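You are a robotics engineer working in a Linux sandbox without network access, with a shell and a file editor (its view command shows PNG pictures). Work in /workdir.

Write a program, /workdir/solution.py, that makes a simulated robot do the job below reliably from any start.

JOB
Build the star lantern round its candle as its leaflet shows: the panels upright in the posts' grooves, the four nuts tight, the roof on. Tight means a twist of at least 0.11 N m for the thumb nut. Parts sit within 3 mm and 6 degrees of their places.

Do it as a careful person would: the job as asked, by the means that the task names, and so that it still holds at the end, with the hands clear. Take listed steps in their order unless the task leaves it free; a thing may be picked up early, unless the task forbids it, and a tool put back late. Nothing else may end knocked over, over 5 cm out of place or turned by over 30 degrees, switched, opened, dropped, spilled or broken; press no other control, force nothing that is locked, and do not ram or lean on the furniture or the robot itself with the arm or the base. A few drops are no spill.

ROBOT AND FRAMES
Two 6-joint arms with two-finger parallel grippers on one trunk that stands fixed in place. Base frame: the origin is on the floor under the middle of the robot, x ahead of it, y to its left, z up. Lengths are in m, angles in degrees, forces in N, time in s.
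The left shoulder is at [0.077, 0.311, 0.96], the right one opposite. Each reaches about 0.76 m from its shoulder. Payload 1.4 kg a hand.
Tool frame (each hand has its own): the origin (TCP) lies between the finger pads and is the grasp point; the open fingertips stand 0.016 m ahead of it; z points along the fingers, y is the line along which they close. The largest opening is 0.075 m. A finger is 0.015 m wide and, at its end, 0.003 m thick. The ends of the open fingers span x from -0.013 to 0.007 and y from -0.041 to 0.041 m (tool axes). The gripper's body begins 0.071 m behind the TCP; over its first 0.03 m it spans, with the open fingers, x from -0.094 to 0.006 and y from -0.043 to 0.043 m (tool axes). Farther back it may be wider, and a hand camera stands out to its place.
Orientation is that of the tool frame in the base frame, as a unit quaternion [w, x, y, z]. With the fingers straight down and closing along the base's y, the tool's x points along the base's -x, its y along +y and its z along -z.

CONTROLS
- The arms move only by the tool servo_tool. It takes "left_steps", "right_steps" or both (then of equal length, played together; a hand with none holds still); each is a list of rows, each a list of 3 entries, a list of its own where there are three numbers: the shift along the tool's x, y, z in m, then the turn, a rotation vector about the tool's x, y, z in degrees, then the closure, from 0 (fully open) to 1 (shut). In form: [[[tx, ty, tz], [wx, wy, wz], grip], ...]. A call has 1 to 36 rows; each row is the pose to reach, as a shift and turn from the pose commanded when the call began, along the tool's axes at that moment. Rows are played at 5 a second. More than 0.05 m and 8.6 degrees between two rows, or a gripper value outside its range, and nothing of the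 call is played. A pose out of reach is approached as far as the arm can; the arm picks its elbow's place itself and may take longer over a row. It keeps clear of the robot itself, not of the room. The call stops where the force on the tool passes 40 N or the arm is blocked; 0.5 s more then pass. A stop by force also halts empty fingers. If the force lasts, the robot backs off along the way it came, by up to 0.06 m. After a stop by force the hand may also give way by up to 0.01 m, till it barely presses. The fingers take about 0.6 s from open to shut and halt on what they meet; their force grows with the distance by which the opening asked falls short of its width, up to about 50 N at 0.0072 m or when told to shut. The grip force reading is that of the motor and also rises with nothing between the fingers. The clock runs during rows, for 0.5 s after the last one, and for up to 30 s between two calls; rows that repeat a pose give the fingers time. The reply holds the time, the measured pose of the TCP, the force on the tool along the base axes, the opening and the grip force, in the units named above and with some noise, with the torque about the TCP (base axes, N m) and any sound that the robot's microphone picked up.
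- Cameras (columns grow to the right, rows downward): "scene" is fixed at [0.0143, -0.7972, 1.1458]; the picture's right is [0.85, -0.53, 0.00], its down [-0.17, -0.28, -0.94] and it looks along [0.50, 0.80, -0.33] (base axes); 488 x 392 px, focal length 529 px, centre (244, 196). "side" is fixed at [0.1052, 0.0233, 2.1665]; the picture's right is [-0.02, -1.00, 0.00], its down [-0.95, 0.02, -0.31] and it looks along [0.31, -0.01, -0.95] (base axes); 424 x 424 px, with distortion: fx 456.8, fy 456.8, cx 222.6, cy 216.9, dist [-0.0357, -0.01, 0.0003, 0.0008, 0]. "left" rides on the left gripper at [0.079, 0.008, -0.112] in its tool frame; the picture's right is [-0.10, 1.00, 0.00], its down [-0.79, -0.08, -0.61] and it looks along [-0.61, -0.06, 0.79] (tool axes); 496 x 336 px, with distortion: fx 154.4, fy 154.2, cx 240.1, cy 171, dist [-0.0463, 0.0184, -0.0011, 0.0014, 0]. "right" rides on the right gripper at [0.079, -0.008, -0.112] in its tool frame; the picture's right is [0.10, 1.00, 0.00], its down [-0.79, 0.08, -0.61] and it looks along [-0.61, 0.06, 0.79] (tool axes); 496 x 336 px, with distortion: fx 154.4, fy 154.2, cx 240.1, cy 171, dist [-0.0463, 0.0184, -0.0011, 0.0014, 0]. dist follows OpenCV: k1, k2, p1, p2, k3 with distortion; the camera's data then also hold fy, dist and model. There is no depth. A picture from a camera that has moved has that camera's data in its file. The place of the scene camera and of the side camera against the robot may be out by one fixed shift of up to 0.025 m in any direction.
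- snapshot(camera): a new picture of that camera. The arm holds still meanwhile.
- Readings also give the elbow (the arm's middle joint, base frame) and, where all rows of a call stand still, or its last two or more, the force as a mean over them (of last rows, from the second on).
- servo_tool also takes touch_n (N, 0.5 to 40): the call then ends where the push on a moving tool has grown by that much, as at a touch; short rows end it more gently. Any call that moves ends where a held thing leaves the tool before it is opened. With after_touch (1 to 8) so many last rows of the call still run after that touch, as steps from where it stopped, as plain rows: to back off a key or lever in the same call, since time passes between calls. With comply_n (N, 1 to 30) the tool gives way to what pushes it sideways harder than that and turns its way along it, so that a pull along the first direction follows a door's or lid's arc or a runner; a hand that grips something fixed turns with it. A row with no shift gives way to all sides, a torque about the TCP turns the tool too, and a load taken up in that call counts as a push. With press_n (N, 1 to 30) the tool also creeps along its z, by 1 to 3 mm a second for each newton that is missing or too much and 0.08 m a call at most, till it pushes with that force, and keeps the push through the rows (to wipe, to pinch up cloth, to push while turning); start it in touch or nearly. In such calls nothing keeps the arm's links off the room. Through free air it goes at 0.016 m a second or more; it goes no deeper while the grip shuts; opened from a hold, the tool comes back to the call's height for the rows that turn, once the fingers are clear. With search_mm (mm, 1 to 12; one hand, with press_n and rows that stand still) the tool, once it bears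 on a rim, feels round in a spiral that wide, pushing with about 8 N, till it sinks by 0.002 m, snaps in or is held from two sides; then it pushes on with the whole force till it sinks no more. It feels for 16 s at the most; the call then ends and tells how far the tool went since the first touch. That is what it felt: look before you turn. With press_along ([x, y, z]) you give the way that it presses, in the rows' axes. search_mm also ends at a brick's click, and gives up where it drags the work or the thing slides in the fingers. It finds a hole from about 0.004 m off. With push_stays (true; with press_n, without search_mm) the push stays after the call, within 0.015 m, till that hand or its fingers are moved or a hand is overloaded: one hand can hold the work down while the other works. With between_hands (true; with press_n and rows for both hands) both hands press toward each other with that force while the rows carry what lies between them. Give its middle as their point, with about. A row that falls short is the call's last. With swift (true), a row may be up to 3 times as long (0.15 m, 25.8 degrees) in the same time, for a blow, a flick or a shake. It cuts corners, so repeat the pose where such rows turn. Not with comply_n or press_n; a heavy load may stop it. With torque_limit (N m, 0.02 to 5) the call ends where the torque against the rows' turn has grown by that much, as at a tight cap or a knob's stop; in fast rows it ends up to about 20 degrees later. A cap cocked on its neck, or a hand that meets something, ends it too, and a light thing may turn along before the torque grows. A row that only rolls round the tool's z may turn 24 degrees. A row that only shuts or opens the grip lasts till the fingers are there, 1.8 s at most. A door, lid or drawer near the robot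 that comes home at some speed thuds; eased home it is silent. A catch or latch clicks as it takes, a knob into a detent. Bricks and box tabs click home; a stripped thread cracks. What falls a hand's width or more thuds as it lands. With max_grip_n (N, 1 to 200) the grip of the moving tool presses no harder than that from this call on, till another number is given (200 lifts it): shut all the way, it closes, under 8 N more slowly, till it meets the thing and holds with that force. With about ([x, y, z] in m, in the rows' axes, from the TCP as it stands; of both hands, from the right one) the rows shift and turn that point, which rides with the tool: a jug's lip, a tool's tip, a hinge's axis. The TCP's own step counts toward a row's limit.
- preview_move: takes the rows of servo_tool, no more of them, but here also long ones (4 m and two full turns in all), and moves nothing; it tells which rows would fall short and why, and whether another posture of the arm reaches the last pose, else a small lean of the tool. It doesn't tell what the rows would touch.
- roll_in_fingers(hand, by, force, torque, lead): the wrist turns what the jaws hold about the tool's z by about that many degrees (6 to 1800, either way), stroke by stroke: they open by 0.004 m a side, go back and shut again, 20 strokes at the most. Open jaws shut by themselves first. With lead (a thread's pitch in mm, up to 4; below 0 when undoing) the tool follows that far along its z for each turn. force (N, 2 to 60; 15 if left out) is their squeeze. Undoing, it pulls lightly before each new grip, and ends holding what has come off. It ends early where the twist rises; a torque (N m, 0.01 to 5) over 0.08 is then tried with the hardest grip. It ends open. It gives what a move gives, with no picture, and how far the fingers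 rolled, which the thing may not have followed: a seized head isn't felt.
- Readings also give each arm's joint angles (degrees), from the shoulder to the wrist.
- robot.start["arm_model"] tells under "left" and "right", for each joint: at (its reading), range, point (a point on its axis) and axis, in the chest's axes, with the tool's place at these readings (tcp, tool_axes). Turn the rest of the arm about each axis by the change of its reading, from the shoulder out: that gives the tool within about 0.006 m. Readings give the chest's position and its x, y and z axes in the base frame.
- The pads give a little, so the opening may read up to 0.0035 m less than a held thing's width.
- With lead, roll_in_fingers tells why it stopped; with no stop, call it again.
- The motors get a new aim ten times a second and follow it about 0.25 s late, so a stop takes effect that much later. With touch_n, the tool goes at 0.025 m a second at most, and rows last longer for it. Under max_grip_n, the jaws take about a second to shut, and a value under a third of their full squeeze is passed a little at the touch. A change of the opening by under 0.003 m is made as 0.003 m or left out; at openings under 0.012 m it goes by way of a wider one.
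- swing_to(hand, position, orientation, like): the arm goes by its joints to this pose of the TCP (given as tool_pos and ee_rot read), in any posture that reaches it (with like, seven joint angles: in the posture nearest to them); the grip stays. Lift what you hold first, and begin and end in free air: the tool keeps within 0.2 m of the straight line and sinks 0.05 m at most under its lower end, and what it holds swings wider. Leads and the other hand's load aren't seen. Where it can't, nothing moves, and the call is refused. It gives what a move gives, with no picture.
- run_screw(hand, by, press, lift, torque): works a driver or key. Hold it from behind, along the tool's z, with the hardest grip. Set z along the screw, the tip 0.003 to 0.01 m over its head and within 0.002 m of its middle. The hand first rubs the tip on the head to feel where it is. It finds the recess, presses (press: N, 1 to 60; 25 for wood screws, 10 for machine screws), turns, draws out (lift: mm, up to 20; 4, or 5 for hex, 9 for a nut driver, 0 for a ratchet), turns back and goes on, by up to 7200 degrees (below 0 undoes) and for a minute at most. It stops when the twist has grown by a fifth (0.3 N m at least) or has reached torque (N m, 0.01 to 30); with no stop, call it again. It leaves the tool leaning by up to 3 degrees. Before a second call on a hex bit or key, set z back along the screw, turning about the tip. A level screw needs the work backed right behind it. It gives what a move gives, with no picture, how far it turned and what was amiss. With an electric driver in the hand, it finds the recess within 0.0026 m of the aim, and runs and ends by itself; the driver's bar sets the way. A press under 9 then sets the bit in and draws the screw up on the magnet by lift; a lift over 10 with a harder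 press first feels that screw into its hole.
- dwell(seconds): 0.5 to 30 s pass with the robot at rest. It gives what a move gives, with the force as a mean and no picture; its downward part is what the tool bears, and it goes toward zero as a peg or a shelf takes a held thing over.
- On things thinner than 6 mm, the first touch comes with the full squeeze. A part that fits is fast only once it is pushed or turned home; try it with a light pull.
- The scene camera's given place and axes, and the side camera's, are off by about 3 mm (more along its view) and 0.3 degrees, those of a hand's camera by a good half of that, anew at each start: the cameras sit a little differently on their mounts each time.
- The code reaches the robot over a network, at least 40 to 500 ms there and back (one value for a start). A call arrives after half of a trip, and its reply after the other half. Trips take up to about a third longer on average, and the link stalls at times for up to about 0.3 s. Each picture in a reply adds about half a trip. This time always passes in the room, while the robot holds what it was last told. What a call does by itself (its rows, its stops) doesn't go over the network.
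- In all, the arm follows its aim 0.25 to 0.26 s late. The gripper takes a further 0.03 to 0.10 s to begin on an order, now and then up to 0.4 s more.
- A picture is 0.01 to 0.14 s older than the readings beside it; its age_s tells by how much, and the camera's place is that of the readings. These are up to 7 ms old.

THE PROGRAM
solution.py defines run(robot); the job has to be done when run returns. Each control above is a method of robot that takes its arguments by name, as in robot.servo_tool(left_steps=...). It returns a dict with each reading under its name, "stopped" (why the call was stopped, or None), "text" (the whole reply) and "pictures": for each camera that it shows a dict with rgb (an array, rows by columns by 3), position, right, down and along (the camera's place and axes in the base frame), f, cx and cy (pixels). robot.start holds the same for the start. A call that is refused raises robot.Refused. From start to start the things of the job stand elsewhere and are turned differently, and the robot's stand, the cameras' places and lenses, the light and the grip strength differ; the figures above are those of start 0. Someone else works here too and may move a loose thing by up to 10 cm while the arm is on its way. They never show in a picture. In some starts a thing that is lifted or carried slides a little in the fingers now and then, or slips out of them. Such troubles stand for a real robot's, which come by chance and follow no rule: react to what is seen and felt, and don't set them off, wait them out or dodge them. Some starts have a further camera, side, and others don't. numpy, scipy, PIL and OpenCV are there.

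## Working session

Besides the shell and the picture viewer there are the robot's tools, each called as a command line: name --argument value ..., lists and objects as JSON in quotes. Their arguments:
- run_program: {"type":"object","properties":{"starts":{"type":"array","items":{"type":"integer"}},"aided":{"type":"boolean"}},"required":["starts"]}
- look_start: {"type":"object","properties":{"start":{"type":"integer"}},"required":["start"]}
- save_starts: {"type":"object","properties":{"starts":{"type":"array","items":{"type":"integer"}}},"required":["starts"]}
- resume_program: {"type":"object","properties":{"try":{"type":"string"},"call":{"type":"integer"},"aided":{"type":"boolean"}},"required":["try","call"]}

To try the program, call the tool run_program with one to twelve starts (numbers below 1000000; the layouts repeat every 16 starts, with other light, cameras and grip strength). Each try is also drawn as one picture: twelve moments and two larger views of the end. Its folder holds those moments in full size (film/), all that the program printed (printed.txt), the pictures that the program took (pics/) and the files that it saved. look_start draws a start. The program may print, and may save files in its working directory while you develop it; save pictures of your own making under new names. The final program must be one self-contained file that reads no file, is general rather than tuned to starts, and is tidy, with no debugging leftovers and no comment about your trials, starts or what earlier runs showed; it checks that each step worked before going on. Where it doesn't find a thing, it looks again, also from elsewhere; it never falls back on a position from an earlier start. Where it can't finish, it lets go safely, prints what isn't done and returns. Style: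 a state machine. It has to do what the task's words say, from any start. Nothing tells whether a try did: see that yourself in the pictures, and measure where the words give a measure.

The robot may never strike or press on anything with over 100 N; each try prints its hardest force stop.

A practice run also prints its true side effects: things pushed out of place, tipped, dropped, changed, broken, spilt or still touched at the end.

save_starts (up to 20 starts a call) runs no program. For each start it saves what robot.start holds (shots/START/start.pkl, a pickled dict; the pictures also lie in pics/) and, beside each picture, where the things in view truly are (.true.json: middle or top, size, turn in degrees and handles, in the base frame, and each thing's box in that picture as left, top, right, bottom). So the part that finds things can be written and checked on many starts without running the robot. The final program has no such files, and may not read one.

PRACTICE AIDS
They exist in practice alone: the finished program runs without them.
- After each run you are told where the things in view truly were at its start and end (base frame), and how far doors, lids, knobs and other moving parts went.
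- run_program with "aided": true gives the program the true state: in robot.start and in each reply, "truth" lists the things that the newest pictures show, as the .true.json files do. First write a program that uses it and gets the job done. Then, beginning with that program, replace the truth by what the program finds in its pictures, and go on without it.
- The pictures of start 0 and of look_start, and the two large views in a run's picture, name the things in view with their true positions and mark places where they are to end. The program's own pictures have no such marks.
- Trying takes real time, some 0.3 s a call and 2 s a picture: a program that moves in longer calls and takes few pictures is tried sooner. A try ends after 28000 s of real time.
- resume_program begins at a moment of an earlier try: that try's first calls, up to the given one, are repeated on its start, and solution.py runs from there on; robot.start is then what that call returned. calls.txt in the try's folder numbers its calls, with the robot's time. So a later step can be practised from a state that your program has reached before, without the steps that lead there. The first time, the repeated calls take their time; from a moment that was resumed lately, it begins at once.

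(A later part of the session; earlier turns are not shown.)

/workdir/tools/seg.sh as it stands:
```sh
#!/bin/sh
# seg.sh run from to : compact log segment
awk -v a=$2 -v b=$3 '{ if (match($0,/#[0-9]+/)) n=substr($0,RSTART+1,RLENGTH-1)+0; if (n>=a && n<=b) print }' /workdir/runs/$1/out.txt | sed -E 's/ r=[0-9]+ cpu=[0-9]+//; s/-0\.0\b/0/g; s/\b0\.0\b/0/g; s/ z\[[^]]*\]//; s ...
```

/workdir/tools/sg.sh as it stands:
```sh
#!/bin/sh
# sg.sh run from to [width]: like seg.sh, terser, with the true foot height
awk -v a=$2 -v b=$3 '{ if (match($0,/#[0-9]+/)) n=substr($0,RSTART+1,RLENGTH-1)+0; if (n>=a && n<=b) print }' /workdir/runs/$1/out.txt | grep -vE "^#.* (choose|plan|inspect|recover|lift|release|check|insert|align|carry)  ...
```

run_program --starts '[64,65,68,70,71,72,73,74,75,76,77,78]' --aided true

```text
start 64: the program ran to its end; ended at 2954 s after 1235 calls; force stops 0; side effects: none; picture: runs/017_start64/film.png
truly, at the start (base frame, m): lantern base middle [0.569, -0.149, 0.807], turned -121.0 degrees; candle cup middle [0.43, -0.051, 0.757], turned -159.0 degrees; battery candle middle [0.412, 0.316, 0.769], turned -164.0 degrees; grooved post middle [0.515, 0.16, 0.791], turned -90.0 degrees; star panel middle [0.514, 0.27, 0.793], turned -90.0 degrees; grooved post middle [0.515, 0.1, 0.791], turned 0.0 degrees; star panel middle [0.556, 0.27, 0.793], turned -90.0 degrees; grooved post middle [0.59, 0.16, 0.791], turned -90.0 degrees; star panel middle [0.598, 0.27, 0.793], turned -90.0 degrees; grooved post middle [0.59, 0.1, 0.791], turned -180.0 degrees; star panel middle [0.64, 0.27, 0.793], turned -90.0 degrees; top frame middle [0.605, -0.32, 0.762], turned -90.0 degrees; lantern roof middle [0.43, -0.422, 0.769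], turned -155.0 degrees; thumb nut middle [0.44, -0.296, 0.757], turned 120.0 degrees; thumb nut middle [0.46, -0.118, 0.757], turned -100.0 degrees; thumb nut middle [0.459, 0.073, 0.757], turned 152.0 degrees
truly, at the end (base frame, m): lantern base middle [0.413, 0.117, 0.807], turned -94.0 degrees; candle cup middle [0.413, 0.118, 0.771], turned -147.0 degrees; battery candle middle [0.414, 0.118, 0.786], turned 165.0 degrees; grooved post middle [0.374, 0.162, 0.805], turned -94.0 degrees; star panel middle [0.371, 0.12, 0.807], turned 86.0 degrees; grooved post middle [0.369, 0.078, 0.805], turned -3.0 degrees; star panel middle [0.416, 0.159, 0.807], turned -3.0 degrees; grooved post middle [0.458, 0.157, 0.805], turned 176.0 degrees; star panel middle [0.456, 0.116, 0.807], turned -94.0 degrees; grooved post middle [0.453, 0.073, 0.805], turned 86.0 degrees; star panel middle [0.411, 0.076, 0.807], turned 177.0 degrees; top frame middle [0.414, 0.118, 0.852], turned -4.0 degrees; lantern roof middle [0.414, 0.118, 0.871], turned -4.0 degrees; thumb nut middle [0.453, 0.073, 0.864], turned 108.0 degrees; thumb nut middle [0.458, 0.157, 0.864], turned 101.0 degrees; thumb nut middle [0.369, 0.078, 0.864], turned 140.0 degrees

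start 65: the program ran to its end; ended at 2494 s after 1081 calls; force stops 0; side effects: none; picture: runs/017_start65/film.png
truly, at the start (base frame, m): lantern base middle [0.569, 0.148, 0.807], turned -107.0 degrees; candle cup middle [0.43, 0.345, 0.757], turned -149.0 degrees; battery candle middle [0.353, 0.424, 0.769], turned -132.0 degrees; grooved post middle [0.514, 0.323, 0.791], turned -88.0 degrees; star panel middle [0.51, 0.433, 0.793], turned -88.0 degrees; grooved post middle [0.516, 0.263, 0.791], turned 2.0 degrees; star panel middle [0.552, 0.434, 0.793], turned -88.0 degrees; grooved post middle [0.589, 0.325, 0.791], turned -88.0 degrees; star panel middle [0.594, 0.435, 0.793], turned -88.0 degrees; grooved post middle [0.591, 0.265, 0.791], turned -178.0 degrees; star panel middle [0.636, 0.436, 0.793], turned -88.0 degrees; top frame middle [0.618, -0.154, 0.762], turned -88.0 degrees; lantern roof middle [0.419, -0.206, 0.771], turned 177.0 degrees; thumb nut middle [0.429, 0.239, 0.757], turned -2.0 degrees; thumb nut middle [0.509, 0.046, 0.757], turned 55.0 degrees; thumb nut middle [0.372, 0.289, 0.757], turned -92.0 degrees
truly, at the end (base frame, m): lantern base middle [0.426, 0.136, 0.807], turned 83.0 degrees; candle cup middle [0.426, 0.137, 0.771], turned 163.0 degrees; battery candle middle [0.427, 0.136, 0.786], turned 163.0 degrees; grooved post middle [0.39, 0.184, 0.805], turned -98.0 degrees; star panel middle [0.385, 0.142, 0.807], turned -97.0 degrees; grooved post middle [0.379, 0.1, 0.805], turned -7.0 degrees; star panel middle [0.468, 0.131, 0.807], turned 83.0 degrees; grooved post middle [0.474, 0.172, 0.805], turned 173.0 degrees; star panel middle [0.433, 0.177, 0.807], turned 172.0 degrees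; grooved post middle [0.463, 0.089, 0.805], turned 83.0 degrees; star panel middle [0.422, 0.094, 0.807], turned 173.0 degrees; top frame middle [0.427, 0.137, 0.852], turned -7.0 degrees; lantern roof middle [0.426, 0.137, 0.871], turned 173.0 degrees; thumb nut middle [0.39, 0.183, 0.864], turned -27.0 degrees; thumb nut middle [0.379, 0.1, 0.864], turned 87.0 degrees; thumb nut middle [0.473, 0.172, 0.864], turned -123.0 degrees

start 68: the program ran to its end; ended at 2308 s after 927 calls; force stops 0; side effects: lantern post3 on the floor; picture: runs/017_start68/film.png
truly, at the start (base frame, m): lantern base middle [0.475, 0.14, 0.807], turned 151.0 degrees; candle cup middle [0.45, -0.07, 0.757], turned -8.0 degrees; battery candle middle [0.363, 0.113, 0.769], turned 91.0 degrees; grooved post middle [0.512, 0.313, 0.791], turned -90.0 degrees; star panel middle [0.511, 0.423, 0.793], turned -90.0 degrees; grooved post middle [0.512, 0.253, 0.791], turned 0.0 degrees; star panel middle [0.553, 0.423, 0.793], turned -90.0 degrees; grooved post middle [0.587, 0.313, 0.791], turned -90.0 degrees; star panel middle [0.595, 0.423, 0.793], turned -90.0 degrees; grooved post middle [0.587, 0.253, 0.791], turned 180.0 degrees; star panel middle [0.637, 0.423, 0.793], turned -90.0 degrees; top frame middle [0.601, -0.167, 0.762], turned -90.0 degrees; lantern roof middle [0.411, -0.238, 0.771], turned -88.0 degrees; thumb nut middle [0.414, -0.143, 0.757], turned 160.0 degrees; thumb nut middle [0.525, 0.007, 0.757], turned -149.0 degrees; thumb nut middle [0.564, 0.02, 0.757], turned 47.0 degrees
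truly, at the end (base frame, m): lantern base middle [0.413, 0.119, 0.807], turned 180.0 degrees; candle cup middle [0.414, 0.118, 0.771], turned 13.0 degrees; battery candle middle [0.414, 0.119, 0.786], turned -172.0 degrees; grooved post middle [0.371, 0.161, 0.805], turned -89.0 degrees; star panel middle [0.512, 0.423, 0.793], turned -90.0 degrees; grooved post middle [0.455, 0.16, 0.805], turned -179.0 degrees; star panel middle [0.554, 0.423, 0.793], turned -90.0 degrees; grooved post middle [0.371, 0.076, 0.805], turned -1.0 degrees; star panel middle [0.596, 0.423, 0.793], turned -90.0 degrees; grooved post middle [0.213, 0.226, 0.01], turned 58.0 degrees; star panel middle [0.638, 0.423, 0.793], turned -90.0 degrees; top frame middle [0.601, -0.167, 0.762], turned -90.0 degrees; lantern roof middle [0.411, -0.238, 0.771], turned -88.0 degrees; thumb nut middle [0.414, -0.143, 0.757], turned 160.0 degrees; thumb nut middle [0.525, 0.007, 0.757], turned -149.0 degrees; thumb nut middle [0.564, 0.02, 0.757], turned 47.0 degrees

start 70: the program ran to its end; ended at 2962 s after 1158 calls; force stops 0; side effects: none; picture: runs/017_start70/film.png
truly, at the start (base frame, m): lantern base middle [0.58, 0.039, 0.807], turned -169.0 degrees; candle cup middle [0.39, 0.339, 0.757], turned -138.0 degrees; battery candle middle [0.394, 0.119, 0.769], turned -48.0 degrees; grooved post middle [0.515, 0.21, 0.791], turned -90.0 degrees; star panel middle [0.514, 0.32, 0.793], turned -90.0 degrees; grooved post middle [0.515, 0.15, 0.791], turned 0.0 degrees; star panel middle [0.556, 0.32, 0.793], turned -90.0 degrees; grooved post middle [0.59, 0.21, 0.791], turned -90.0 degrees; star panel middle [0.598, 0.32, 0.793], turned -90.0 degrees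; grooved post middle [0.59, 0.15, 0.791], turned -180.0 degrees; star panel middle [0.64, 0.32, 0.793], turned -90.0 degrees; top frame middle [0.605, -0.27, 0.762], turned -90.0 degrees; lantern roof middle [0.451, -0.232, 0.771], turned 33.0 degrees; thumb nut middle [0.431, -0.336, 0.757], turned 117.0 degrees; thumb nut middle [0.338, -0.105, 0.748], turned 176.0 degrees; thumb nut middle [0.435, -0.058, 0.757], turned 45.0 degrees
truly, at the end (base frame, m): lantern base middle [0.417, 0.128, 0.807], turned 176.0 degrees; candle cup middle [0.417, 0.127, 0.771], turned -172.0 degrees; battery candle middle [0.417, 0.127, 0.786], turned -40.0 degrees; grooved post middle [0.378, 0.173, 0.805], turned -94.0 degrees; star panel middle [0.375, 0.131, 0.807], turned 86.0 degrees; grooved post middle [0.372, 0.088, 0.805], turned -4.0 degrees; star panel middle [0.458, 0.125, 0.807], turned 86.0 degrees; grooved post middle [0.462, 0.167, 0.805], turned 176.0 degrees; star panel middle [0.419, 0.17, 0.807], turned -4.0 degrees; grooved post middle [0.456, 0.083, 0.805], turned 86.0 degrees; star panel middle [0.413, 0.086, 0.807], turned 176.0 degrees; top frame middle [0.416, 0.128, 0.852], turned -4.0 degrees; lantern roof middle [0.416, 0.127, 0.871], turned 86.0 degrees; thumb nut middle [0.461, 0.167, 0.864], turned 66.0 degrees; thumb nut middle [0.378, 0.172, 0.864], turned 149.0 degrees; thumb nut middle [0.456, 0.083, 0.864], turned -154.0 degrees

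start 71: the program ran to its end; ended at 2949 s after 1286 calls; force stops 0; side effects: none; picture: runs/017_start71/film.png
truly, at the start (base frame, m): lantern base middle [0.529, 0.013, 0.807], turned 154.0 degrees; candle cup middle [0.412, 0.388, 0.757], turned -145.0 degrees; battery candle middle [0.379, 0.152, 0.769], turned -154.0 degrees; grooved post middle [0.474, 0.246, 0.791], turned -91.0 degrees; star panel middle [0.476, 0.356, 0.793], turned -91.0 degrees; grooved post middle [0.473, 0.186, 0.791], turned -1.0 degrees; star panel middle [0.518, 0.355, 0.793], turned -91.0 degrees; grooved post middle [0.549, 0.244, 0.791], turned -91.0 degrees; star panel middle [0.56, 0.354, 0.793], turned -91.0 degrees; grooved post middle [0.548, 0.184, 0.791], turned 179.0 degrees; star panel middle [0.602, 0.353, 0.793], turned -91.0 degrees; top frame middle [0.553, -0.236, 0.762], turned -91.0 degrees; lantern roof middle [0.35, -0.256, 0.771], turned 51.0 degrees; thumb nut middle [0.363, 0.043, 0.757], turned -114.0 degrees; thumb nut middle [0.347, -0.058, 0.757], turned 122.0 degrees; thumb nut middle [0.463, -0.266, 0.757], turned 29.0 degrees
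truly, at the end (base frame, m): lantern base middle [0.384, 0.074, 0.807], turned 152.0 degrees; candle cup middle [0.384, 0.074, 0.771], turned 158.0 degrees; battery candle middle [0.384, 0.073, 0.786], turned -173.0 degrees; grooved post middle [0.367, 0.13, 0.805], turned -118.0 degrees; star panel middle [0.347, 0.093, 0.807], turned -118.0 degrees; grooved post middle [0.327, 0.056, 0.805], turned -27.0 degrees; star panel middle [0.422, 0.055, 0.807], turned -118.0 degrees; grooved post middle [0.442, 0.091, 0.805], turned 152.0 degrees; star panel middle [0.404, 0.111, 0.807], turned -27.0 degrees; grooved post middle [0.402, 0.017, 0.805], turned 63.0 degrees; star panel middle [0.364, 0.036, 0.807], turned 153.0 degrees; top frame middle [0.384, 0.074, 0.852], turned -118.0 degrees; lantern roof middle [0.384, 0.074, 0.871], turned -27.0 degrees; thumb nut middle [0.328, 0.056, 0.864], turned -126.0 degrees; thumb nut middle [0.441, 0.091, 0.864], turned 114.0 degrees; thumb nut middle [0.402, 0.017, 0.864], turned -58.0 degrees

start 72: the program ran to its end; ended at 2713 s after 1084 calls; force stops 0; side effects: none; picture: runs/017_start72/film.png
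truly, at the start (base frame, m): lantern base middle [0.517, -0.112, 0.807], turned 146.0 degrees; candle cup middle [0.411, 0.253, 0.756], turned 21.0 degrees; battery candle middle [0.299, -0.203, 0.769], turned 55.0 degrees; grooved post middle [0.456, 0.058, 0.791], turned -90.0 degrees; star panel middle [0.455, 0.168, 0.793], turned -90.0 degrees; grooved post middle [0.456, -0.002, 0.791], turned 0.0 degrees; star panel middle [0.497, 0.168, 0.793], turned -90.0 degrees; grooved post middle [0.531, 0.058, 0.791], turned -90.0 degrees; star panel middle [0.539, 0.168, 0.793], turned -90.0 degrees; grooved post middle [0.531, -0.002, 0.791], turned -180.0 degrees; star panel middle [0.581, 0.169, 0.793], turned -90.0 degrees; top frame middle [0.547, -0.422, 0.762], turned -90.0 degrees; lantern roof middle [0.31, -0.468, 0.771], turned 2.0 degrees; thumb nut middle [0.33, -0.076, 0.757], turned 100.0 degrees; thumb nut middle [0.314, -0.311, 0.757], turned -134.0 degrees; thumb nut middle [0.386, -0.347, 0.757], turned -116.0 degrees
truly, at the end (base frame, m): lantern base middle [0.359, 0.117, 0.807], turned 175.0 degrees; candle cup middle [0.359, 0.118, 0.771], turned -109.0 degrees; battery candle middle [0.359, 0.119, 0.786], turned 81.0 degrees; grooved post middle [0.321, 0.163, 0.805], turned -95.0 degrees; star panel middle [0.318, 0.121, 0.807], turned -95.0 degrees; grooved post middle [0.314, 0.079, 0.805], turned -5.0 degrees; star panel middle [0.363, 0.16, 0.807], turned 175.0 degrees; grooved post middle [0.405, 0.156, 0.805], turned 175.0 degrees; star panel middle [0.356, 0.076, 0.807], turned -5.0 degrees; grooved post middle [0.398, 0.072, 0.805], turned 85.0 degrees; star panel middle [0.401, 0.115, 0.807], turned -95.0 degrees; top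 frame middle [0.359, 0.117, 0.852], turned -5.0 degrees; lantern roof middle [0.359, 0.117, 0.871], turned 85.0 degrees; thumb nut middle [0.314, 0.079, 0.864], turned -55.0 degrees; thumb nut middle [0.321, 0.163, 0.864], turned 22.0 degrees; thumb nut middle [0.405, 0.156, 0.864], turned 21.0 degrees

start 73: the program ran to its end; ended at 3016 s after 1371 calls; force stops 0; side effects: none; picture: runs/017_start73/film.png
truly, at the start (base frame, m): lantern base middle [0.498, -0.019, 0.807], turned 95.0 degrees; candle cup middle [0.385, -0.02, 0.757], turned -132.0 degrees; battery candle middle [0.438, 0.251, 0.769], turned 114.0 degrees; grooved post middle [0.514, 0.154, 0.791], turned -91.0 degrees; star panel middle [0.515, 0.264, 0.793], turned -91.0 degrees; grooved post middle [0.513, 0.094, 0.791], turned -1.0 degrees; star panel middle [0.557, 0.263, 0.793], turned -91.0 degrees; grooved post middle [0.589, 0.153, 0.791], turned -91.0 degrees; star panel middle [0.599, 0.263, 0.793], turned -91.0 degrees; grooved post middle [0.588, 0.093, 0.791], turned 179.0 degrees; star panel middle [0.641, 0.262, 0.793], turned -91.0 degrees; top frame middle [0.594, -0.327, 0.762], turned -91.0 degrees; lantern roof middle [0.538, -0.2, 0.771], turned -101.0 degrees; thumb nut middle [0.386, -0.326, 0.757], turned -59.0 degrees; thumb nut middle [0.453, -0.156, 0.757], turned 114.0 degrees; thumb nut middle [0.553, 0.091, 0.757], turned -18.0 degrees
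truly, at the end (base frame, m): lantern base middle [0.41, 0.109, 0.807], turned 77.0 degrees; candle cup middle [0.41, 0.109, 0.771], turned -142.0 degrees; battery candle middle [0.408, 0.109, 0.786], turned 98.0 degrees; grooved post middle [0.379, 0.16, 0.805], turned -103.0 degrees; star panel middle [0.369, 0.119, 0.807], turned 77.0 degrees; grooved post middle [0.36, 0.078, 0.805], turned -13.0 degrees; star panel middle [0.451, 0.1, 0.807], turned -103.0 degrees; grooved post middle [0.461, 0.141, 0.805], turned 167.0 degrees; star panel middle [0.419, 0.15, 0.807], turned -13.0 degrees; grooved post middle [0.442, 0.059, 0.805], turned 77.0 degrees; star panel middle [0.4, 0.069, 0.807], turned 167.0 degrees; top frame middle [0.41, 0.11, 0.852], turned -103.0 degrees; lantern roof middle [0.41, 0.111, 0.871], turned -103.0 degrees; thumb nut middle [0.442, 0.059, 0.864], turned -173.0 degrees; thumb nut middle [0.461, 0.141, 0.864], turned -21.0 degrees; thumb nut middle [0.379, 0.16, 0.864], turned -80.0 degrees

start 74: the program ran to its end; ended at 3043 s after 1314 calls; force stops 0; side effects: none; picture: runs/017_start74/film.png
truly, at the start (base frame, m): lantern base middle [0.527, 0.039, 0.807], turned -112.0 degrees; candle cup middle [0.377, 0.124, 0.757], turned 14.0 degrees; battery candle middle [0.46, 0.17, 0.769], turned 63.0 degrees; grooved post middle [0.506, 0.25, 0.791], turned -89.0 degrees; star panel middle [0.503, 0.359, 0.793], turned -89.0 degrees; grooved post middle [0.507, 0.19, 0.791], turned 1.0 degrees; star panel middle [0.545, 0.36, 0.793], turned -89.0 degrees; grooved post middle [0.581, 0.251, 0.791], turned -89.0 degrees; star panel middle [0.587, 0.361, 0.793], turned -89.0 degrees; grooved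 post middle [0.582, 0.191, 0.791], turned -179.0 degrees; star panel middle [0.629, 0.362, 0.793], turned -89.0 degrees; top frame middle [0.605, -0.229, 0.762], turned -89.0 degrees; lantern roof middle [0.433, -0.194, 0.771], turned -14.0 degrees; thumb nut middle [0.368, -0.114, 0.757], turned 3.0 degrees; thumb nut middle [0.551, -0.315, 0.757], turned 147.0 degrees; thumb nut middle [0.521, -0.072, 0.757], turned 77.0 degrees
truly, at the end (base frame, m): lantern base middle [0.417, 0.107, 0.807], turned 86.0 degrees; candle cup middle [0.417, 0.107, 0.771], turned 18.0 degrees; battery candle middle [0.416, 0.107, 0.786], turned 178.0 degrees; grooved post middle [0.377, 0.151, 0.805], turned -94.0 degrees; star panel middle [0.375, 0.11, 0.807], turned -94.0 degrees; grooved post middle [0.461, 0.146, 0.805], turned 177.0 degrees; star panel middle [0.419, 0.148, 0.807], turned 177.0 degrees; grooved post middle [0.372, 0.068, 0.805], turned -4.0 degrees; star panel middle [0.414, 0.065, 0.807], turned -4.0 degrees; grooved post middle [0.456, 0.062, 0.805], turned 86.0 degrees; star panel middle [0.459, 0.104, 0.807], turned -94.0 degrees; top frame middle [0.417, 0.108, 0.852], turned -94.0 degrees; lantern roof middle [0.417, 0.108, 0.871], turned -3.0 degrees; thumb nut middle [0.462, 0.146, 0.864], turned 13.0 degrees; thumb nut middle [0.456, 0.062, 0.864], turned -178.0 degrees; thumb nut middle [0.372, 0.068, 0.864], turned -147.0 degrees

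start 75: the program ran to its end; ended at 2581 s after 1107 calls; force stops 0; side effects: none; picture: runs/017_start75/film.png
truly, at the start (base frame, m): lantern base middle [0.422, 0.205, 0.807], turned -4.0 degrees; candle cup middle [0.307, -0.001, 0.757], turned 33.0 degrees; battery candle middle [0.254, 0.115, 0.769], turned 35.0 degrees; grooved post middle [0.365, 0.36, 0.791], turned -90.0 degrees; star panel middle [0.364, 0.47, 0.793], turned -90.0 degrees; grooved post middle [0.365, 0.3, 0.791], turned 0.0 degrees; star panel middle [0.406, 0.47, 0.793], turned -90.0 degrees; grooved post middle [0.44, 0.36, 0.791], turned -90.0 degrees; star panel middle [0.448, 0.47, 0.793], turned -90.0 degrees; grooved post middle [0.44, 0.3, 0.791], turned -180.0 degrees; star panel middle [0.49, 0.47, 0.793], turned -90.0 degrees; top frame middle [0.455, -0.12, 0.762], turned -90.0 degrees; lantern roof middle [0.339, -0.186, 0.771], turned -120.0 degrees; thumb nut middle [0.186, -0.11, 0.748], turned 36.0 degrees; thumb nut middle [0.274, -0.102, 0.757], turned -86.0 degrees; thumb nut middle [0.384, 0.057, 0.757], turned -141.0 degrees
truly, at the end (base frame, m): lantern base middle [0.266, 0.019, 0.807], turned -3.0 degrees; candle cup middle [0.266, 0.019, 0.771], turned -137.0 degrees; battery candle middle [0.267, 0.018, 0.786], turned -122.0 degrees; grooved post middle [0.311, 0.059, 0.805], turned 177.0 degrees; star panel middle [0.269, 0.061, 0.807], turned 177.0 degrees; grooved post middle [0.227, 0.064, 0.805], turned -93.0 degrees; star panel middle [0.225, 0.021, 0.807], turned 87.0 degrees; grooved post middle [0.306, -0.025, 0.805], turned 87.0 degrees; star panel middle [0.308, 0.017, 0.807], turned 87.0 degrees; grooved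 post middle [0.222, -0.02, 0.805], turned -3.0 degrees; star panel middle [0.264, -0.023, 0.807], turned 177.0 degrees; top frame middle [0.266, 0.02, 0.852], turned -93.0 degrees; lantern roof middle [0.266, 0.02, 0.871], turned -93.0 degrees; thumb nut middle [0.222, -0.021, 0.864], turned 26.0 degrees; thumb nut middle [0.306, -0.025, 0.864], turned 17.0 degrees; thumb nut middle [0.226, 0.063, 0.864], turned -108.0 degrees

start 76: the program ran to its end; ended at 3145 s after 1019 calls; force stops 0; side effects: none; picture: runs/017_start76/film.png
truly, at the start (base frame, m): lantern base middle [0.524, -0.116, 0.807], turned -170.0 degrees; candle cup middle [0.305, -0.152, 0.757], turned 130.0 degrees; battery candle middle [0.304, 0.129, 0.769], turned -39.0 degrees; grooved post middle [0.457, 0.102, 0.791], turned -89.0 degrees; star panel middle [0.454, 0.212, 0.793], turned -89.0 degrees; grooved post middle [0.458, 0.042, 0.791], turned 1.0 degrees; star panel middle [0.496, 0.213, 0.793], turned -89.0 degrees; grooved post middle [0.532, 0.104, 0.791], turned -89.0 degrees; star panel middle [0.538, 0.214, 0.793], turned -89.0 degrees; grooved post middle [0.533, 0.044, 0.791], turned -179.0 degrees; star panel middle [0.58, 0.214, 0.793], turned -89.0 degrees; top frame middle [0.555, -0.376, 0.762], turned -89.0 degrees; lantern roof middle [0.447, -0.413, 0.771], turned 169.0 degrees; thumb nut middle [0.345, -0.35, 0.757], turned 34.0 degrees; thumb nut middle [0.385, -0.13, 0.757], turned -70.0 degrees; thumb nut middle [0.372, -0.255, 0.757], turned 106.0 degrees
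truly, at the end (base frame, m): lantern base middle [0.357, 0.037, 0.807], turned -179.0 degrees; candle cup middle [0.357, 0.037, 0.771], turned 148.0 degrees; battery candle middle [0.357, 0.037, 0.786], turned -109.0 degrees; grooved post middle [0.315, 0.079, 0.805], turned -89.0 degrees; star panel middle [0.316, 0.037, 0.807], turned -89.0 degrees; grooved post middle [0.317, -0.006, 0.805], turned 1.0 degrees; star panel middle [0.356, 0.079, 0.807], turned 1.0 degrees; grooved post middle [0.398, 0.08, 0.806], turned -178.0 degrees; star panel middle [0.359, -0.005, 0.807], turned 2.0 degrees; grooved post middle [0.401, -0.004, 0.805], turned 91.0 degrees; star panel middle [0.429, 0.066, 0.785], turned -89.0 degrees; top frame middle [0.555, -0.376, 0.762], turned -89.0 degrees; lantern roof middle [0.447, -0.413, 0.771], turned 169.0 degrees; thumb nut middle [0.345, -0.35, 0.757], turned 34.0 degrees; thumb nut middle [0.341, -0.211, 0.757], turned -80.0 degrees; thumb nut middle [0.372, -0.255, 0.757], turned 106.0 degrees

start 77: the program ran to its end; ended at 3538 s after 1372 calls; force stops 0; side effects: none; picture: runs/017_start77/film.png
truly, at the start (base frame, m): lantern base middle [0.509, -0.164, 0.807], turned -96.0 degrees; candle cup middle [0.392, -0.094, 0.757], turned -30.0 degrees; battery candle middle [0.326, 0.243, 0.769], turned -149.0 degrees; grooved post middle [0.465, 0.11, 0.791], turned -90.0 degrees; star panel middle [0.464, 0.22, 0.793], turned -90.0 degrees; grooved post middle [0.465, 0.05, 0.791], turned 0.0 degrees; star panel middle [0.506, 0.22, 0.793], turned -90.0 degrees; grooved post middle [0.54, 0.11, 0.791], turned -90.0 degrees; star panel middle [0.548, 0.22, 0.793], turned -90.0 degrees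; grooved post middle [0.54, 0.05, 0.791], turned -180.0 degrees; star panel middle [0.59, 0.22, 0.793], turned -90.0 degrees; top frame middle [0.555, -0.37, 0.762], turned -90.0 degrees; lantern roof middle [0.338, -0.373, 0.771], turned 82.0 degrees; thumb nut middle [0.328, 0.099, 0.757], turned 89.0 degrees; thumb nut middle [0.452, -0.006, 0.757], turned -85.0 degrees; thumb nut middle [0.482, -0.473, 0.748], turned 29.0 degrees
truly, at the end (base frame, m): lantern base middle [0.367, 0.046, 0.807], turned -102.0 degrees; candle cup middle [0.367, 0.046, 0.771], turned -35.0 degrees; battery candle middle [0.367, 0.046, 0.786], turned -16.0 degrees; grooved post middle [0.335, 0.095, 0.805], turned -102.0 degrees; star panel middle [0.326, 0.055, 0.807], turned -102.0 degrees; grooved post middle [0.4, -0.004, 0.805], turned 78.0 degrees; star panel middle [0.376, 0.087, 0.807], turned -12.0 degrees; grooved post middle [0.417, 0.078, 0.805], turned 168.0 degrees; star panel middle [0.408, 0.037, 0.807], turned -102.0 degrees; grooved post middle [0.318, 0.014, 0.805], turned -12.0 degrees; star panel middle [0.359, 0.005, 0.807], turned -12.0 degrees; top frame middle [0.368, 0.046, 0.852], turned -12.0 degrees; lantern roof middle [0.368, 0.046, 0.871], turned -102.0 degrees; thumb nut middle [0.417, 0.078, 0.864], turned 71.0 degrees; thumb nut middle [0.318, 0.013, 0.864], turned -161.0 degrees; thumb nut middle [0.335, 0.095, 0.864], turned 96.0 degrees

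start 78: the program ran to its end; ended at 2793 s after 1162 calls; force stops 0; side effects: none; picture: runs/017_start78/film.png
truly, at the start (base frame, m): lantern base middle [0.561, -0.124, 0.807], turned 65.0 degrees; candle cup middle [0.406, 0.006, 0.757], turned -148.0 degrees; battery candle middle [0.462, 0.083, 0.769], turned -104.0 degrees; grooved post middle [0.507, 0.136, 0.791], turned -90.0 degrees; star panel middle [0.506, 0.246, 0.793], turned -90.0 degrees; grooved post middle [0.507, 0.076, 0.791], turned 0.0 degrees; star panel middle [0.548, 0.246, 0.793], turned -90.0 degrees; grooved post middle [0.582, 0.136, 0.791], turned -90.0 degrees; star panel middle [0.59, 0.246, 0.793], turned -90.0 degrees; grooved post middle [0.582, 0.076, 0.791], turned -180.0 degrees; star panel middle [0.632, 0.246, 0.793], turned -90.0 degrees; top frame middle [0.597, -0.344, 0.762], turned -90.0 degrees; lantern roof middle [0.362, -0.362, 0.771], turned 93.0 degrees; thumb nut middle [0.366, -0.139, 0.757], turned 58.0 degrees; thumb nut middle [0.472, -0.334, 0.757], turned 144.0 degrees; thumb nut middle [0.458, -0.296, 0.757], turned -81.0 degrees
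truly, at the end (base frame, m): lantern base middle [0.404, 0.135, 0.807], turned 90.0 degrees; candle cup middle [0.405, 0.135, 0.771], turned -71.0 degrees; battery candle middle [0.405, 0.135, 0.786], turned -55.0 degrees; grooved post middle [0.363, 0.177, 0.805], turned -90.0 degrees; star panel middle [0.362, 0.136, 0.807], turned 90.0 degrees; grooved post middle [0.362, 0.094, 0.806], turned -1.0 degrees; star panel middle [0.447, 0.135, 0.807], turned -90.0 degrees; grooved post middle [0.447, 0.177, 0.805], turned -180.0 degrees; star panel middle [0.405, 0.093, 0.807], turned 180.0 degrees; grooved post middle [0.447, 0.093, 0.806], turned 90.0 degrees; star panel middle [0.405, 0.177, 0.807], turned 180.0 degrees; top frame middle [0.401, 0.052, 0.815], turned -19.0 degrees; lantern roof middle [0.362, -0.362, 0.771], turned 93.0 degrees; thumb nut middle [0.366, -0.139, 0.757], turned 58.0 degrees; thumb nut middle [0.506, -0.291, 0.757], turned 144.0 degrees; thumb nut middle [0.458, -0.296, 0.757], turned -81.0 degrees
```

```bash
cd /workdir
for s in 64 65 68 70 71 72 73 74 75 76 77 78; do echo "== $s $(grep '^#' runs/017_start$s/out.txt | tail -1 | cut -c1-40)"; awk '{ if (match($0,/#[0-9]+/)) n=substr($0,RSTART+1,RLENGTH-1)+0; if ($0 ~ /setback|DROP|CRASH|built|not done/) print n, $0 }' runs/017_start$s/out.txt | sed -E 's/setback in //; s/; the commanded.*//' | cut -c1-110; done
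```

```text
== 64 #1233 t=2942 r=9887 cpu=296 finish roof
159 plan: no way to move the base
162 plan: no way to move the base
208 insert: the post does not go in
541 DROP ('frame', 0, 0.4) [589 -165 846]
541 carry: the right hand is empty
855 inspect: the nut is not where it was
1007 DROP ('nut', 3, 0.9) [445 73 912]
1007 carry: the right hand is empty
1233 the lantern is built
== 65 #1079 t=2485 r=8783 cpu=197 finish roof
1079 the lantern is built
== 68 #925 t=2296 r=4430 cpu=322 finish post
317 DROP ('post', 3, 0.8) [447 81 964]
317 carry: the left hand is empty
385 search: a post is nowhere to be seen
445 search: a post is nowhere to be seen
505 search: a post is nowhere to be seen
565 search: a post is nowhere to be seen
625 search: a post is nowhere to be seen
685 search: a post is nowhere to be seen
745 search: a post is nowhere to be seen
805 search: a post is nowhere to be seen
865 search: a post is nowhere to be seen
925 search: a post is nowhere to be seen
925 not done: 1 post, 4 panel, 1 frame, 4 nut, 1 roof
== 70 #1156 t=2948 r=9435 cpu=219 finish roof
43 inspect: the candle is not where it was
354 DROP ('panel', 0, 0.25) [496 331 867]
354 carry: the left hand is empty
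1156 the lantern is built
== 71 #1284 t=2940 r=9938 cpu=236 finish roof
444 DROP ('panel', 1, 0.55) [477 219 891]
444 carry: the left hand is empty
505 insert: the panel does not go in
539 insert: the panel does not go in
1284 the lantern is built
== 72 #1082 t=2699 r=9480 cpu=231 finish roof
100 plan: no way to move the base
517 take: the nut is not where it was
1082 the lantern is built
== 73 #1368 t=3003 r=10656 cpu=250 finish roof
160 DROP ('candle', 0, 0.5) [437 208 893]
160 carry: the left hand is empty
278 take: the right arm finds no way back
541 DROP ('panel', 2, 0.4) [546 195 905]
541 carry: the left hand is empty
927 inspect: the nut is not where it was
1368 the lantern is built
== 74 #1312 t=3031 r=10444 cpu=225 finish roof
1312 the lantern is built
== 75 #1105 t=2571 r=9384 cpu=217 finish roof
1105 the lantern is built
== 76 #1017 t=3134 r=6274 cpu=668 finish panel
460 DROP ('panel', 3, 0.75) [449 49 909]
460 carry: the left hand is empty
522 search: a panel is nowhere to be seen
577 search: a panel is nowhere to be seen
632 search: a panel is nowhere to be seen
687 search: a panel is nowhere to be seen
742 search: a panel is nowhere to be seen
797 search: a panel is nowhere to be seen
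852 search: a panel is nowhere to be seen
907 search: a panel is nowhere to be seen
962 search: a panel is nowhere to be seen
1017 search: a panel is nowhere to be seen
1017 not done: 1 panel, 1 frame, 4 nut, 1 roof
== 77 #1370 t=3526 r=10791 cpu=321 finish roof
242 DROP ('post', 1, 0.5) [405 36 926]
242 carry: the left hand is empty
841 inspect: the nut is not where it was
860 DROP ('nut', 1, 0.5) [395 133 886]
860 carry: the left hand is empty
1190 release: the nut is not in its seat
1370 the lantern is built
== 78 #1161 t=2786 r=6043 cpu=423 finish frame
97 DROP ('cup', 0, 0.5) [405 57 862]
97 carry: the left hand is empty
151 insert: the cup does not go in
606 DROP ('frame', 0, 0.8) [412 96 921]
606 carry: the right hand is empty
674 search: a frame is nowhere to be seen
733 search: a frame is nowhere to be seen
784 inspect: the frame is not where it was
839 search: a frame is nowhere to be seen
886 inspect: the frame is not where it was
941 search: a frame is nowhere to be seen
996 search: a frame is nowhere to be seen
1051 search: a frame is nowhere to be seen
1106 search: a frame is nowhere to be seen
1161 search: a frame is nowhere to be seen
1161 not done: 1 frame, 4 nut, 1 roof
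```

```bash
cd /workdir; export OMP_NUM_THREADS=1 OPENBLAS_NUM_THREADS=1; python tools/nuts.py 017_start{64,65,70,71,72,73,74,75,77} 2>&1 | cut -c1-260 | head -60
```

```text
== 017_start64

#630 Sl:61/165g17.1 S:60/-51 S:60/99 S:59/-126 S:59/9 S:58/144 S:58/-81 S:57/54 S:57/-171 S:56/-36 S:56/153!t16g17.1 |T2359:56/142b90 g15.7 16 13 22 26 
#753 Sl:? S:? S:? S:? S:? S:? S:? S:? S:? S:?g17.1 |T2338:?b86 g16.8 19 19 19 16 17 9 12 12 13 2 4 2 3 14 18 25 29 
#895 Sl:61/131g17.1 S:60/-91g17.1 S:60/49 S:59/-156 S:59/-20 S:58/115 S:58/-110 S:57/25 S:57/160 S:56/-65 S:56/117g17.1 |T2438:56/100b86 g16.4 1 2 -1 -1 12 21 19 27 
#1106 Sl:61/139 S:60/-77 S:60/59 S:59/-166 S:59/-31 S:58/104 S:58/-121 S:57/14 S:57/149 S:56/-76 S:56/107!l26g0.0 |T2440:56/108b87 g16.1 28
== 017_start65

#556 Sl:61/-102 S:60/29 S:60/164 S:59/-61 S:59/74 S:58/-151 S:58/-16 S:57/119 S:57/-106 S:56/29 S:56/-105!t4 |T2282:56/-105b-89 g15.7 11 15 18 16 19 18 25 16 18 20 20 25 
#685 Sl:61/-10 S:60/115 S:60/-110 S:59/25 S:59/159 S:58/-67 S:58/70 S:57/-155 S:57/-20 S:56/115!t15 |T2181:56/-10b-90 g16.1 18 16 11 20 18 17 21 21 22 24 
#810 Sl:? S:? S:? S:? S:? S:? S:? S:? S:? S:?!t16 |T2188:?b-93 g15.8 5 8 13 13 12 14 17 16 20 18 21 15 18 20 19 19 25 22 
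#938 Sl:61/103 S:60/-123 S:60/12 S:59/147 S:59/-78 S:58/57 S:58/-168 S:57/-33 S:57/102 S:56/-123 |T2278:56/103b-95 g15.7 11 12 14 14 17 12 17 19 16 20 22 15 24 25
== 017_start70

#628 Sl:? S:? S:? S:? S:? S:? S:? S:? S:? S:?!t16 |T2179:?b1 g16.0 20 20 22 20 21 22 
#743 Sl:61/163 S:60/-63 S:60/72 S:59/-153 S:59/-18 S:58/117 S:58/-108 S:57/27 S:57/162 S:56/-63!t16 |T2187:56/163b0 g15.8 13 14 13 17 10 21 12 21 19 21 24 24 
#867 Sl:61/-140g17.2 S:60/-10 S:60/116 S:59/-113 S:59/20 S:58/155 S:58/-70 S:57/65 S:57/-160 S:56/-25!t14 |T2167:56/-140b-1 g16.8 12 15 19 15 17 15 16 15 20 22 21 23 23 
#1027 Sl:61/82 S:60/-149 S:60/-14 S:59/121 S:59/-105 S:58/30 S:58/165 S:57/-62 S:57/76 S:56/-149!t16 |T2187:56/78b-2 g15.8 13 17 14 19 17 17 18 17 23 24 20 24
== 017_start71

#737 Sl:61/-91 S:60/42 S:60/177 S:59/-48 S:59/87 S:58/-138 S:58/-3 S:57/132 S:57/-93 S:56/42!t16 |T2189:56/-92b71 g16.0 12 14 15 19 17 18 18 25 18 18 18 18 24 S:56/-105!t15g17.1 |T2320:56/-120b67 g16.7 21 23 21 21 18 20 
#887 Sl:? S:? S:? S:? S:? S:? S:? S:? S:? S:?g17.1 S:? |T2506:?b63 g16.3 20 21 24 28 
#1015 Sl:61/133 S:60/-75 S:60/61 S:59/-163 S:59/-28 S:58/106 S:58/-119 S:57/17 S:57/151 S:56/-73 S:56/115!t8 |T2256:56/115b62 g16.3 27 
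#1136 Sl:61/-45 S:60/96 S:60/-129 S:59/6 S:59/141 S:58/-84 S:58/51 S:57/-174 S:57/-39 S:56/96g17.1 S:56/-48!t5 |T2225:56/-53b62 g16.3 1 4 6 12 13 21 18 17 22 23 27
== 017_start72

#551 Sl:61/-36 S:60/96 S:60/-129 S:59/5 S:59/141 S:58/-84 S:58/51 S:57/-174 S:57/-39 S:56/96 S:56/-49!t7 |T2296:56/-49b88 g16.4 4 1 -3 3 15 15 17 19 18 23 20 21 24 
#684 Sl:? S:? S:? S:? S:? S:? S:? S:? S:? S:?g17.2 |T2278:?b84 g16.6 5 6 1 -5 -2 14 18 22 23 21 22 23 
#813 Sl:61/37g17.2 S:60/166 S:60/-71 S:59/63 S:59/-162 S:58/-27 S:58/108 S:57/-117 S:57/19 S:56/153 S:56/28!t26 |T2503:56/22b84 g15.8 21 24 30 
#957 Sl:61/32 S:60/158 S:60/-67 S:59/68 S:59/-157 S:58/-22 S:58/113 S:57/-112 S:57/23 S:56/157!t15 |T2181:56/30b84 g16.0 9 14 18 21 23 21 23 23
== 017_start73

#711 Sl:61/-63 S:60/66 S:60/-160 S:59/-24 S:59/110 S:58/-114 S:58/21 S:57/156 S:57/-70 S:56/66!t15 |T2181:56/-60b-2 g15.9 16 14 16 21 20 25 22 20 
#827 Sl:? S:? S:? S:? S:? S:? S:? S:? S:? S:?!t17g17.3 |T2206:?b-3 g15.9 3 10 7 10 4 13 18 20 22 19 20 18 22 
#971 Sl:61/-5 S:60/122 S:60/-112 S:59/23 S:59/159 S:58/-67 S:58/68 S:57/-157 S:57/-22 S:56/114!t16g17.3 |T2183:56/-5b-9 g16.5 17 14 17 19 22 14 17 23 21 23 27 
#1098 Sl:61/-124 S:61/151 S:60/62 S:60/-28 S:60/-119 S:60/152 S:60/62 S:59/-28 S:59/-117 S:59/152 S:59/62 S:59/-28 S:58/-119 S:58/152 S:58/62 S:58/-28 S:58/-118 S:57/152 S:57/62 S:57/-29 S:57/-118 S:57/152 S:56/61 S:56/-28 S:56/-118g17.3 S:56/-130g17.3 |T2322:
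== 017_start74

#621 Sl:61/28 S:60/159 S:60/-66 S:59/69 S:59/-156 S:58/-21 S:58/114 S:57/-111 S:57/24 S:56/159 |T2278:56/18b-90 g16.1 0 1 8 17 16 25 18 26 
#744 Sl:61/-130 S:60/8 S:60/143 S:59/-82 S:59/53 S:58/-173 S:58/-37 S:57/98 S:57/-127 S:56/8 S:56/-128!l29g0.0 |T2506:56/-133b-90 g16.1 0 -4 9 8 14 17 15 16 16 20 22 17 20 17 22 23 
#901 Sl:61/-166 S:60/95 S:60/-2 S:60/-88 S:60/-175 S:60/95 S:59/4 S:59/-85 S:59/-175 S:59/94 S:59/4 S:58/-86 S:58/-175 S:58/95 S:58/3 S:58/-85 S:57/-175 S:57/95 S:57/5 S:57/-86 S:57/-175 S:56/95 S:56/-3g17.3 |T2346:56/-102b-93 g16.7 -1 9 5 5 0 5 5 4 0 4 3 8 5 
#1156 Sl:? S:? S:? S:? S:? S:? S:? S:? S:? S:?g17.1 S:?g17.5 |T2503:?b-94 g16.7 16 18 20 16 13 10 11 4 11 2 2 -5 2 12 19 21 23 23 27
== 017_start75

#574 Sl:? S:? S:? S:? S:? S:? S:? S:? S:? S:?!t16 |T2184:?b88 g15.7 14 16 14 14 11 21 20 22 20 25 23 
#706 Sl:61/-90 S:60/36 S:60/171 S:59/-54 S:59/81 S:58/-144 S:58/-9 S:57/125 S:57/-99 S:56/36 |T2279:56/-105b87 g16.0 -4 6 10 16 18 25 25 29 
#830 Sl:61/38 S:60/163 S:60/-63 S:59/73 S:59/-152 S:58/-17 S:58/118 S:57/-107 S:57/27 S:56/162!t16 |T2184:56/33b86 g16.0 19 16 22 18 20 23 28 
#958 Sl:61/34 S:60/173 S:60/-53 S:59/82 S:59/-143 S:58/-8 S:58/127 S:57/-98 S:57/37 S:56/172 S:56/25g17.3 |T2504:56/18b85 g16.6 17 15 13 13 10 8 5 2 -6 -2 8 22 24 30
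== 017_start77

#746 Sl:61/-125 S:60/-4 S:60/129 S:59/-95 S:59/40 S:58/175 S:58/-50 S:57/85 S:57/-141 S:56/-6g17.1 |T2279:56/-151b-2 g16.4 3 4 1 -1 4 18 22 22 24 26 
#903 Sr:? S:? S:? S:? S:? S:? S:? S:? S:? S:? S:? |T2504:?b-7 g15.7 15 15 15 13 15 19 13 20 13 18 24 20 21 22 25 
#1047 Sl:61/112 S:60/-126 S:60/6 S:59/141 S:59/-84 S:58/51 S:58/-174 S:57/-39 S:57/96 S:56/-129 |T2278:56/99b-11 g15.7 25 20 21 23 24 22 
#1226 Sl:61/91 S:60/-117 S:60/17 S:59/152 S:59/-73 S:58/62 S:58/-163 S:57/-28 S:57/107 S:56/-118g17.1 S:56/75g17.1 |T2439:56/73b-11 g16.4 21 25 22 23 26
```

```bash
cd /workdir; grep -E "^#.* (take|plan) (base|cup|candle)|no way" runs/017_start64/out.txt | sed -E 's/ r=[0-9]+ cpu=[0-9]+//' | cut -c1-150 | head -14; tools/sg.sh 017_start64 150 225 | cut -c1-120 | head -60; echo; grep -E "^#.* (take|plan) (base|cup|candle)|no way" runs/017_start72/out.txt | sed -E 's/ r=[0-9]+ cpu=[0-9]+//' | cut -c1-150 | head
```

```text
#65 t=172 plan base
#65 t=172 take base right seat=None at[573 -143 809] tilt0 yaw59 tool 10/10 slant0 open16 stop0 c1
#88 t=223 plan cup
#88 t=223 take cup left seat=0 at[433 -46 759] tilt0 yaw3 tool 18/18 slant0 open52 stop0 c1
#123 t=298 plan candle
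#123 t=298 take candle left seat=0 at[412 321 776] tilt0 yaw-4 tool 0/3 slant0 open46 stop0 c1
#159 t=373 plan base
setback in plan: no way to move the base
#162 t=401 plan base
setback in plan: no way to move the base
L154 lr g[0 -1.2 1.2 1.3 -0.5 0.1] m50,79 T412 122 y170 t0 z766
L157 l m45,88 T412 123 y-90 t0 z749
L159 l m55,85 T412 123 y-90 t0 z749
!plan: no way to move the base
L160 l m54,83 T412 123 y-90 t0 z749
L162 l m45,87 T412 123 y-90 t0 z749
!plan: no way to move the base
L164 l m39,83 T515 160 y-90 t0 z749
L166 l m44,76 T515 160 y-90 t0 z749
#166 t=429 take post left seat=2 at[516 166 793] tilt0 yaw-90 tool 6/6 slant0 open32 stop0 c1
L169 l grasp[1.0 -2.3 -47.7 -0.2 -0.1 -0.6] m42,72 v[5.0 2.0 -5.0 -8.0] T515 160 y-90 t0 z749
L171 l grasp[0.3 0 0.7 0.1 0.1 0.3] m43,78 v[7.0 1.0 -6.0 -12.0] T515 160 y-90 t0 z749
M173 [] [144.4 -4.0 -0.8] aim[-0.7 0.4 -5.7] F[0 0 -1]
M174 [0] [145.0 -3.7 1.3] aim0,7 F[2 -1 0]
L175 l g[145.4 -3.1 1.3 0.2 -0.7 -1.2] in[-1.3 0 -0.3 -0.1 -0.8 0] m40,75 T515 160 y-90 t0 z765
L179 lr g[-1.4 1.8 109.6 0.1 0.7 -0.2] in[-1.0 0.1 0.1 -0.2 -0.2 0.1] m38,75 v[7.0 1.0 -6.0 -12.0] T369 166 y-89 t1 z874
L182 lr g[-0.3 0.6 107.3 0.2 0.1 -0.1] in[-1.0 0.1 0.2 -0.2 -0.2 0.2] m40,76 v[12.0 0 -7.0 -19.0] T370 165 y-89 t0 z871
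M183 [1.2] [0.1 -0.2 96.7] aim[0 -0.1 1.7] F[0 0 1]
L185 lr g[0.1 -0.2 96.4 -0.1 0 0.1] in[-1.2 0.1 0.4 -0.3 -0.2 0.3] m38,75 T370 164 y-89 t0 z861
M186 [0.6] [0.3 -0.4 51.5] aim[0.4 -0.2 0.5] F[2 -1 0]
L188 lr g[0.2 -0.1 51.6 -0.1 -0.2 -0.1] in[-1.6 0.1 0.5 -0.2 -0.5 0.3] m36,77 T370 164 y-89 t0 z816
M189 [0.6] [0.2 -0.2 9.2] aim5,0 F[-1 0 1]
L191 lr g[0.1 0 9.1 0 0.1 -0.2] in[-1.6 0.1 0.5 -0.2 -0.6 0.3] m37,73 T370 164 y-89 t1 z773
follow post [-2.8 0.3 4.1 -0.3 -0.7 0] m[43.14 0.49 0.72 1220.38]
M192 [1.2] [-3.2 0.4 7.1] aim[-2.3 0.3 0.1] F[-1 1 0]
L194 lr g[-2.0 0.9 6.8 0.2 -0.5 0] in[-1.5 0 0.2 0 -1.1 0] m50,71 T370 165 y-89 t1 z767
M195 [1.2] [-2.7 1.1 6.4] aim[-2.4 1.1 8.9] F[-3 0 4]
L197 lr g[-1.5 0.8 6.4 0 -0.7 -0.3] in[-2.9 0 0.4 0 -2.1 0] m51,70 T370 165 y-89 t1 z767
M198 [] [-1.8 0.6 10.1] aim[-2.0 0.5 0.8] F[-3 2 -1]
M199 [2.0] [-2.8 -0.1 6.3] aim[-2.4 0.3 8.8] F[2 -0 6]
L201 lr g[-1.7 0.4 6.0 -0.3 -0.4 0.1] in[-4.1 0.1 0.7 0 -3.0 0] m52,68 T370 165 y-89 t1 z767
M202 [] [-2.3 0.1 8.9] aim[-1.9 0.3 -0.1] F[-3 1 -1]
M203 [2.8] [-2.6 0.5 2.3] aim[-1.9 0.7 4.8] F[-4 1 2]
L205 lr g[-2.9 0.8 2.3 -0.1 0.3 -0.4] in[-4.5 0.1 0.9 -0.1 -3.4 0] m46,67 T370 164 y-89 t0 z763
M206 [1.6] [-3.0 0.1 2.9] aim[-2.3 0.4 5.4] F[-1 0 3]
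L208 lr g[-2.7 0.5 2.3 -0.1 0.3 0.1] in[-4.7 0.1 1.0 -0.1 -3.5 0] m47,68 T370 164 y-89 t1 z763
!insert: the post does not go in
L210 l g[-1.4 -0.1 107.8 0 -0.3 0.2] in[-6.2 0.2 1.3 -0.1 -4.4 0] m45,72 T371 164 y-89 t0 z869
#211 t=528 redirect post
L215 lr g[1.5 -1.2 109.4 -0.2 -0.1 -0.4] in[-0.5 0 1.0 0 0.1 0] m36,75 v[12.0 0 -7.0 -19.0] T372 163 y-89 t1 z872
L218 lr g[0.4 0.4 107.1 -0.1 0.2 0] in[-0.5 0 1.1 0 0.1 0] m35,75 v[14.0 -1.0 -8.0 -23.0] T371 165 y-89 t1 z87
M219 [1.2] [-0.3 -0.3 96.5] aim[-0.2 -0.2 1.5] F[-1 0 0]
L221 lr g[-0.3 -0.3 96.3 -0.1 0.1 -0.2] in[-0.6 0 1.2 0 0.2 0.1] m40,74 T371 164 y-89 t1 z859
M222 [0.6] [-0.5 -1.1 53.0] aim[-0.3 -0.8 1.9] F[-0 -0 0]
L224 lr g[-0.6 -0.6 53.0 -0.2 0.3 -0.1] in[-0.8 0 1.4 0 0.2 0.1] m46,71 T370 164 y-89 t1 z816
M225 [0.6] [-1.1 -0.1 9.2] aim[-0.8 -0.1 2.2] F[-0 0 -0]

#43 t=120 plan base
#43 t=120 take base right seat=None at[532 -111 806] tilt0 yaw56 tool 0/0 slant0 open16 stop0 c1
#66 t=175 plan cup
#66 t=175 take cup left seat=0 at[425 254 754] tilt29 yaw-4 tool 11/18 slant0 open52 stop0 c1
#100 t=254 plan base
setback in plan: no way to move the base
#104 t=288 plan candle
#104 t=288 take candle right seat=0 at[313 -203 773] tilt0 yaw3 tool 18/18 slant0 open46 stop0 c1
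```

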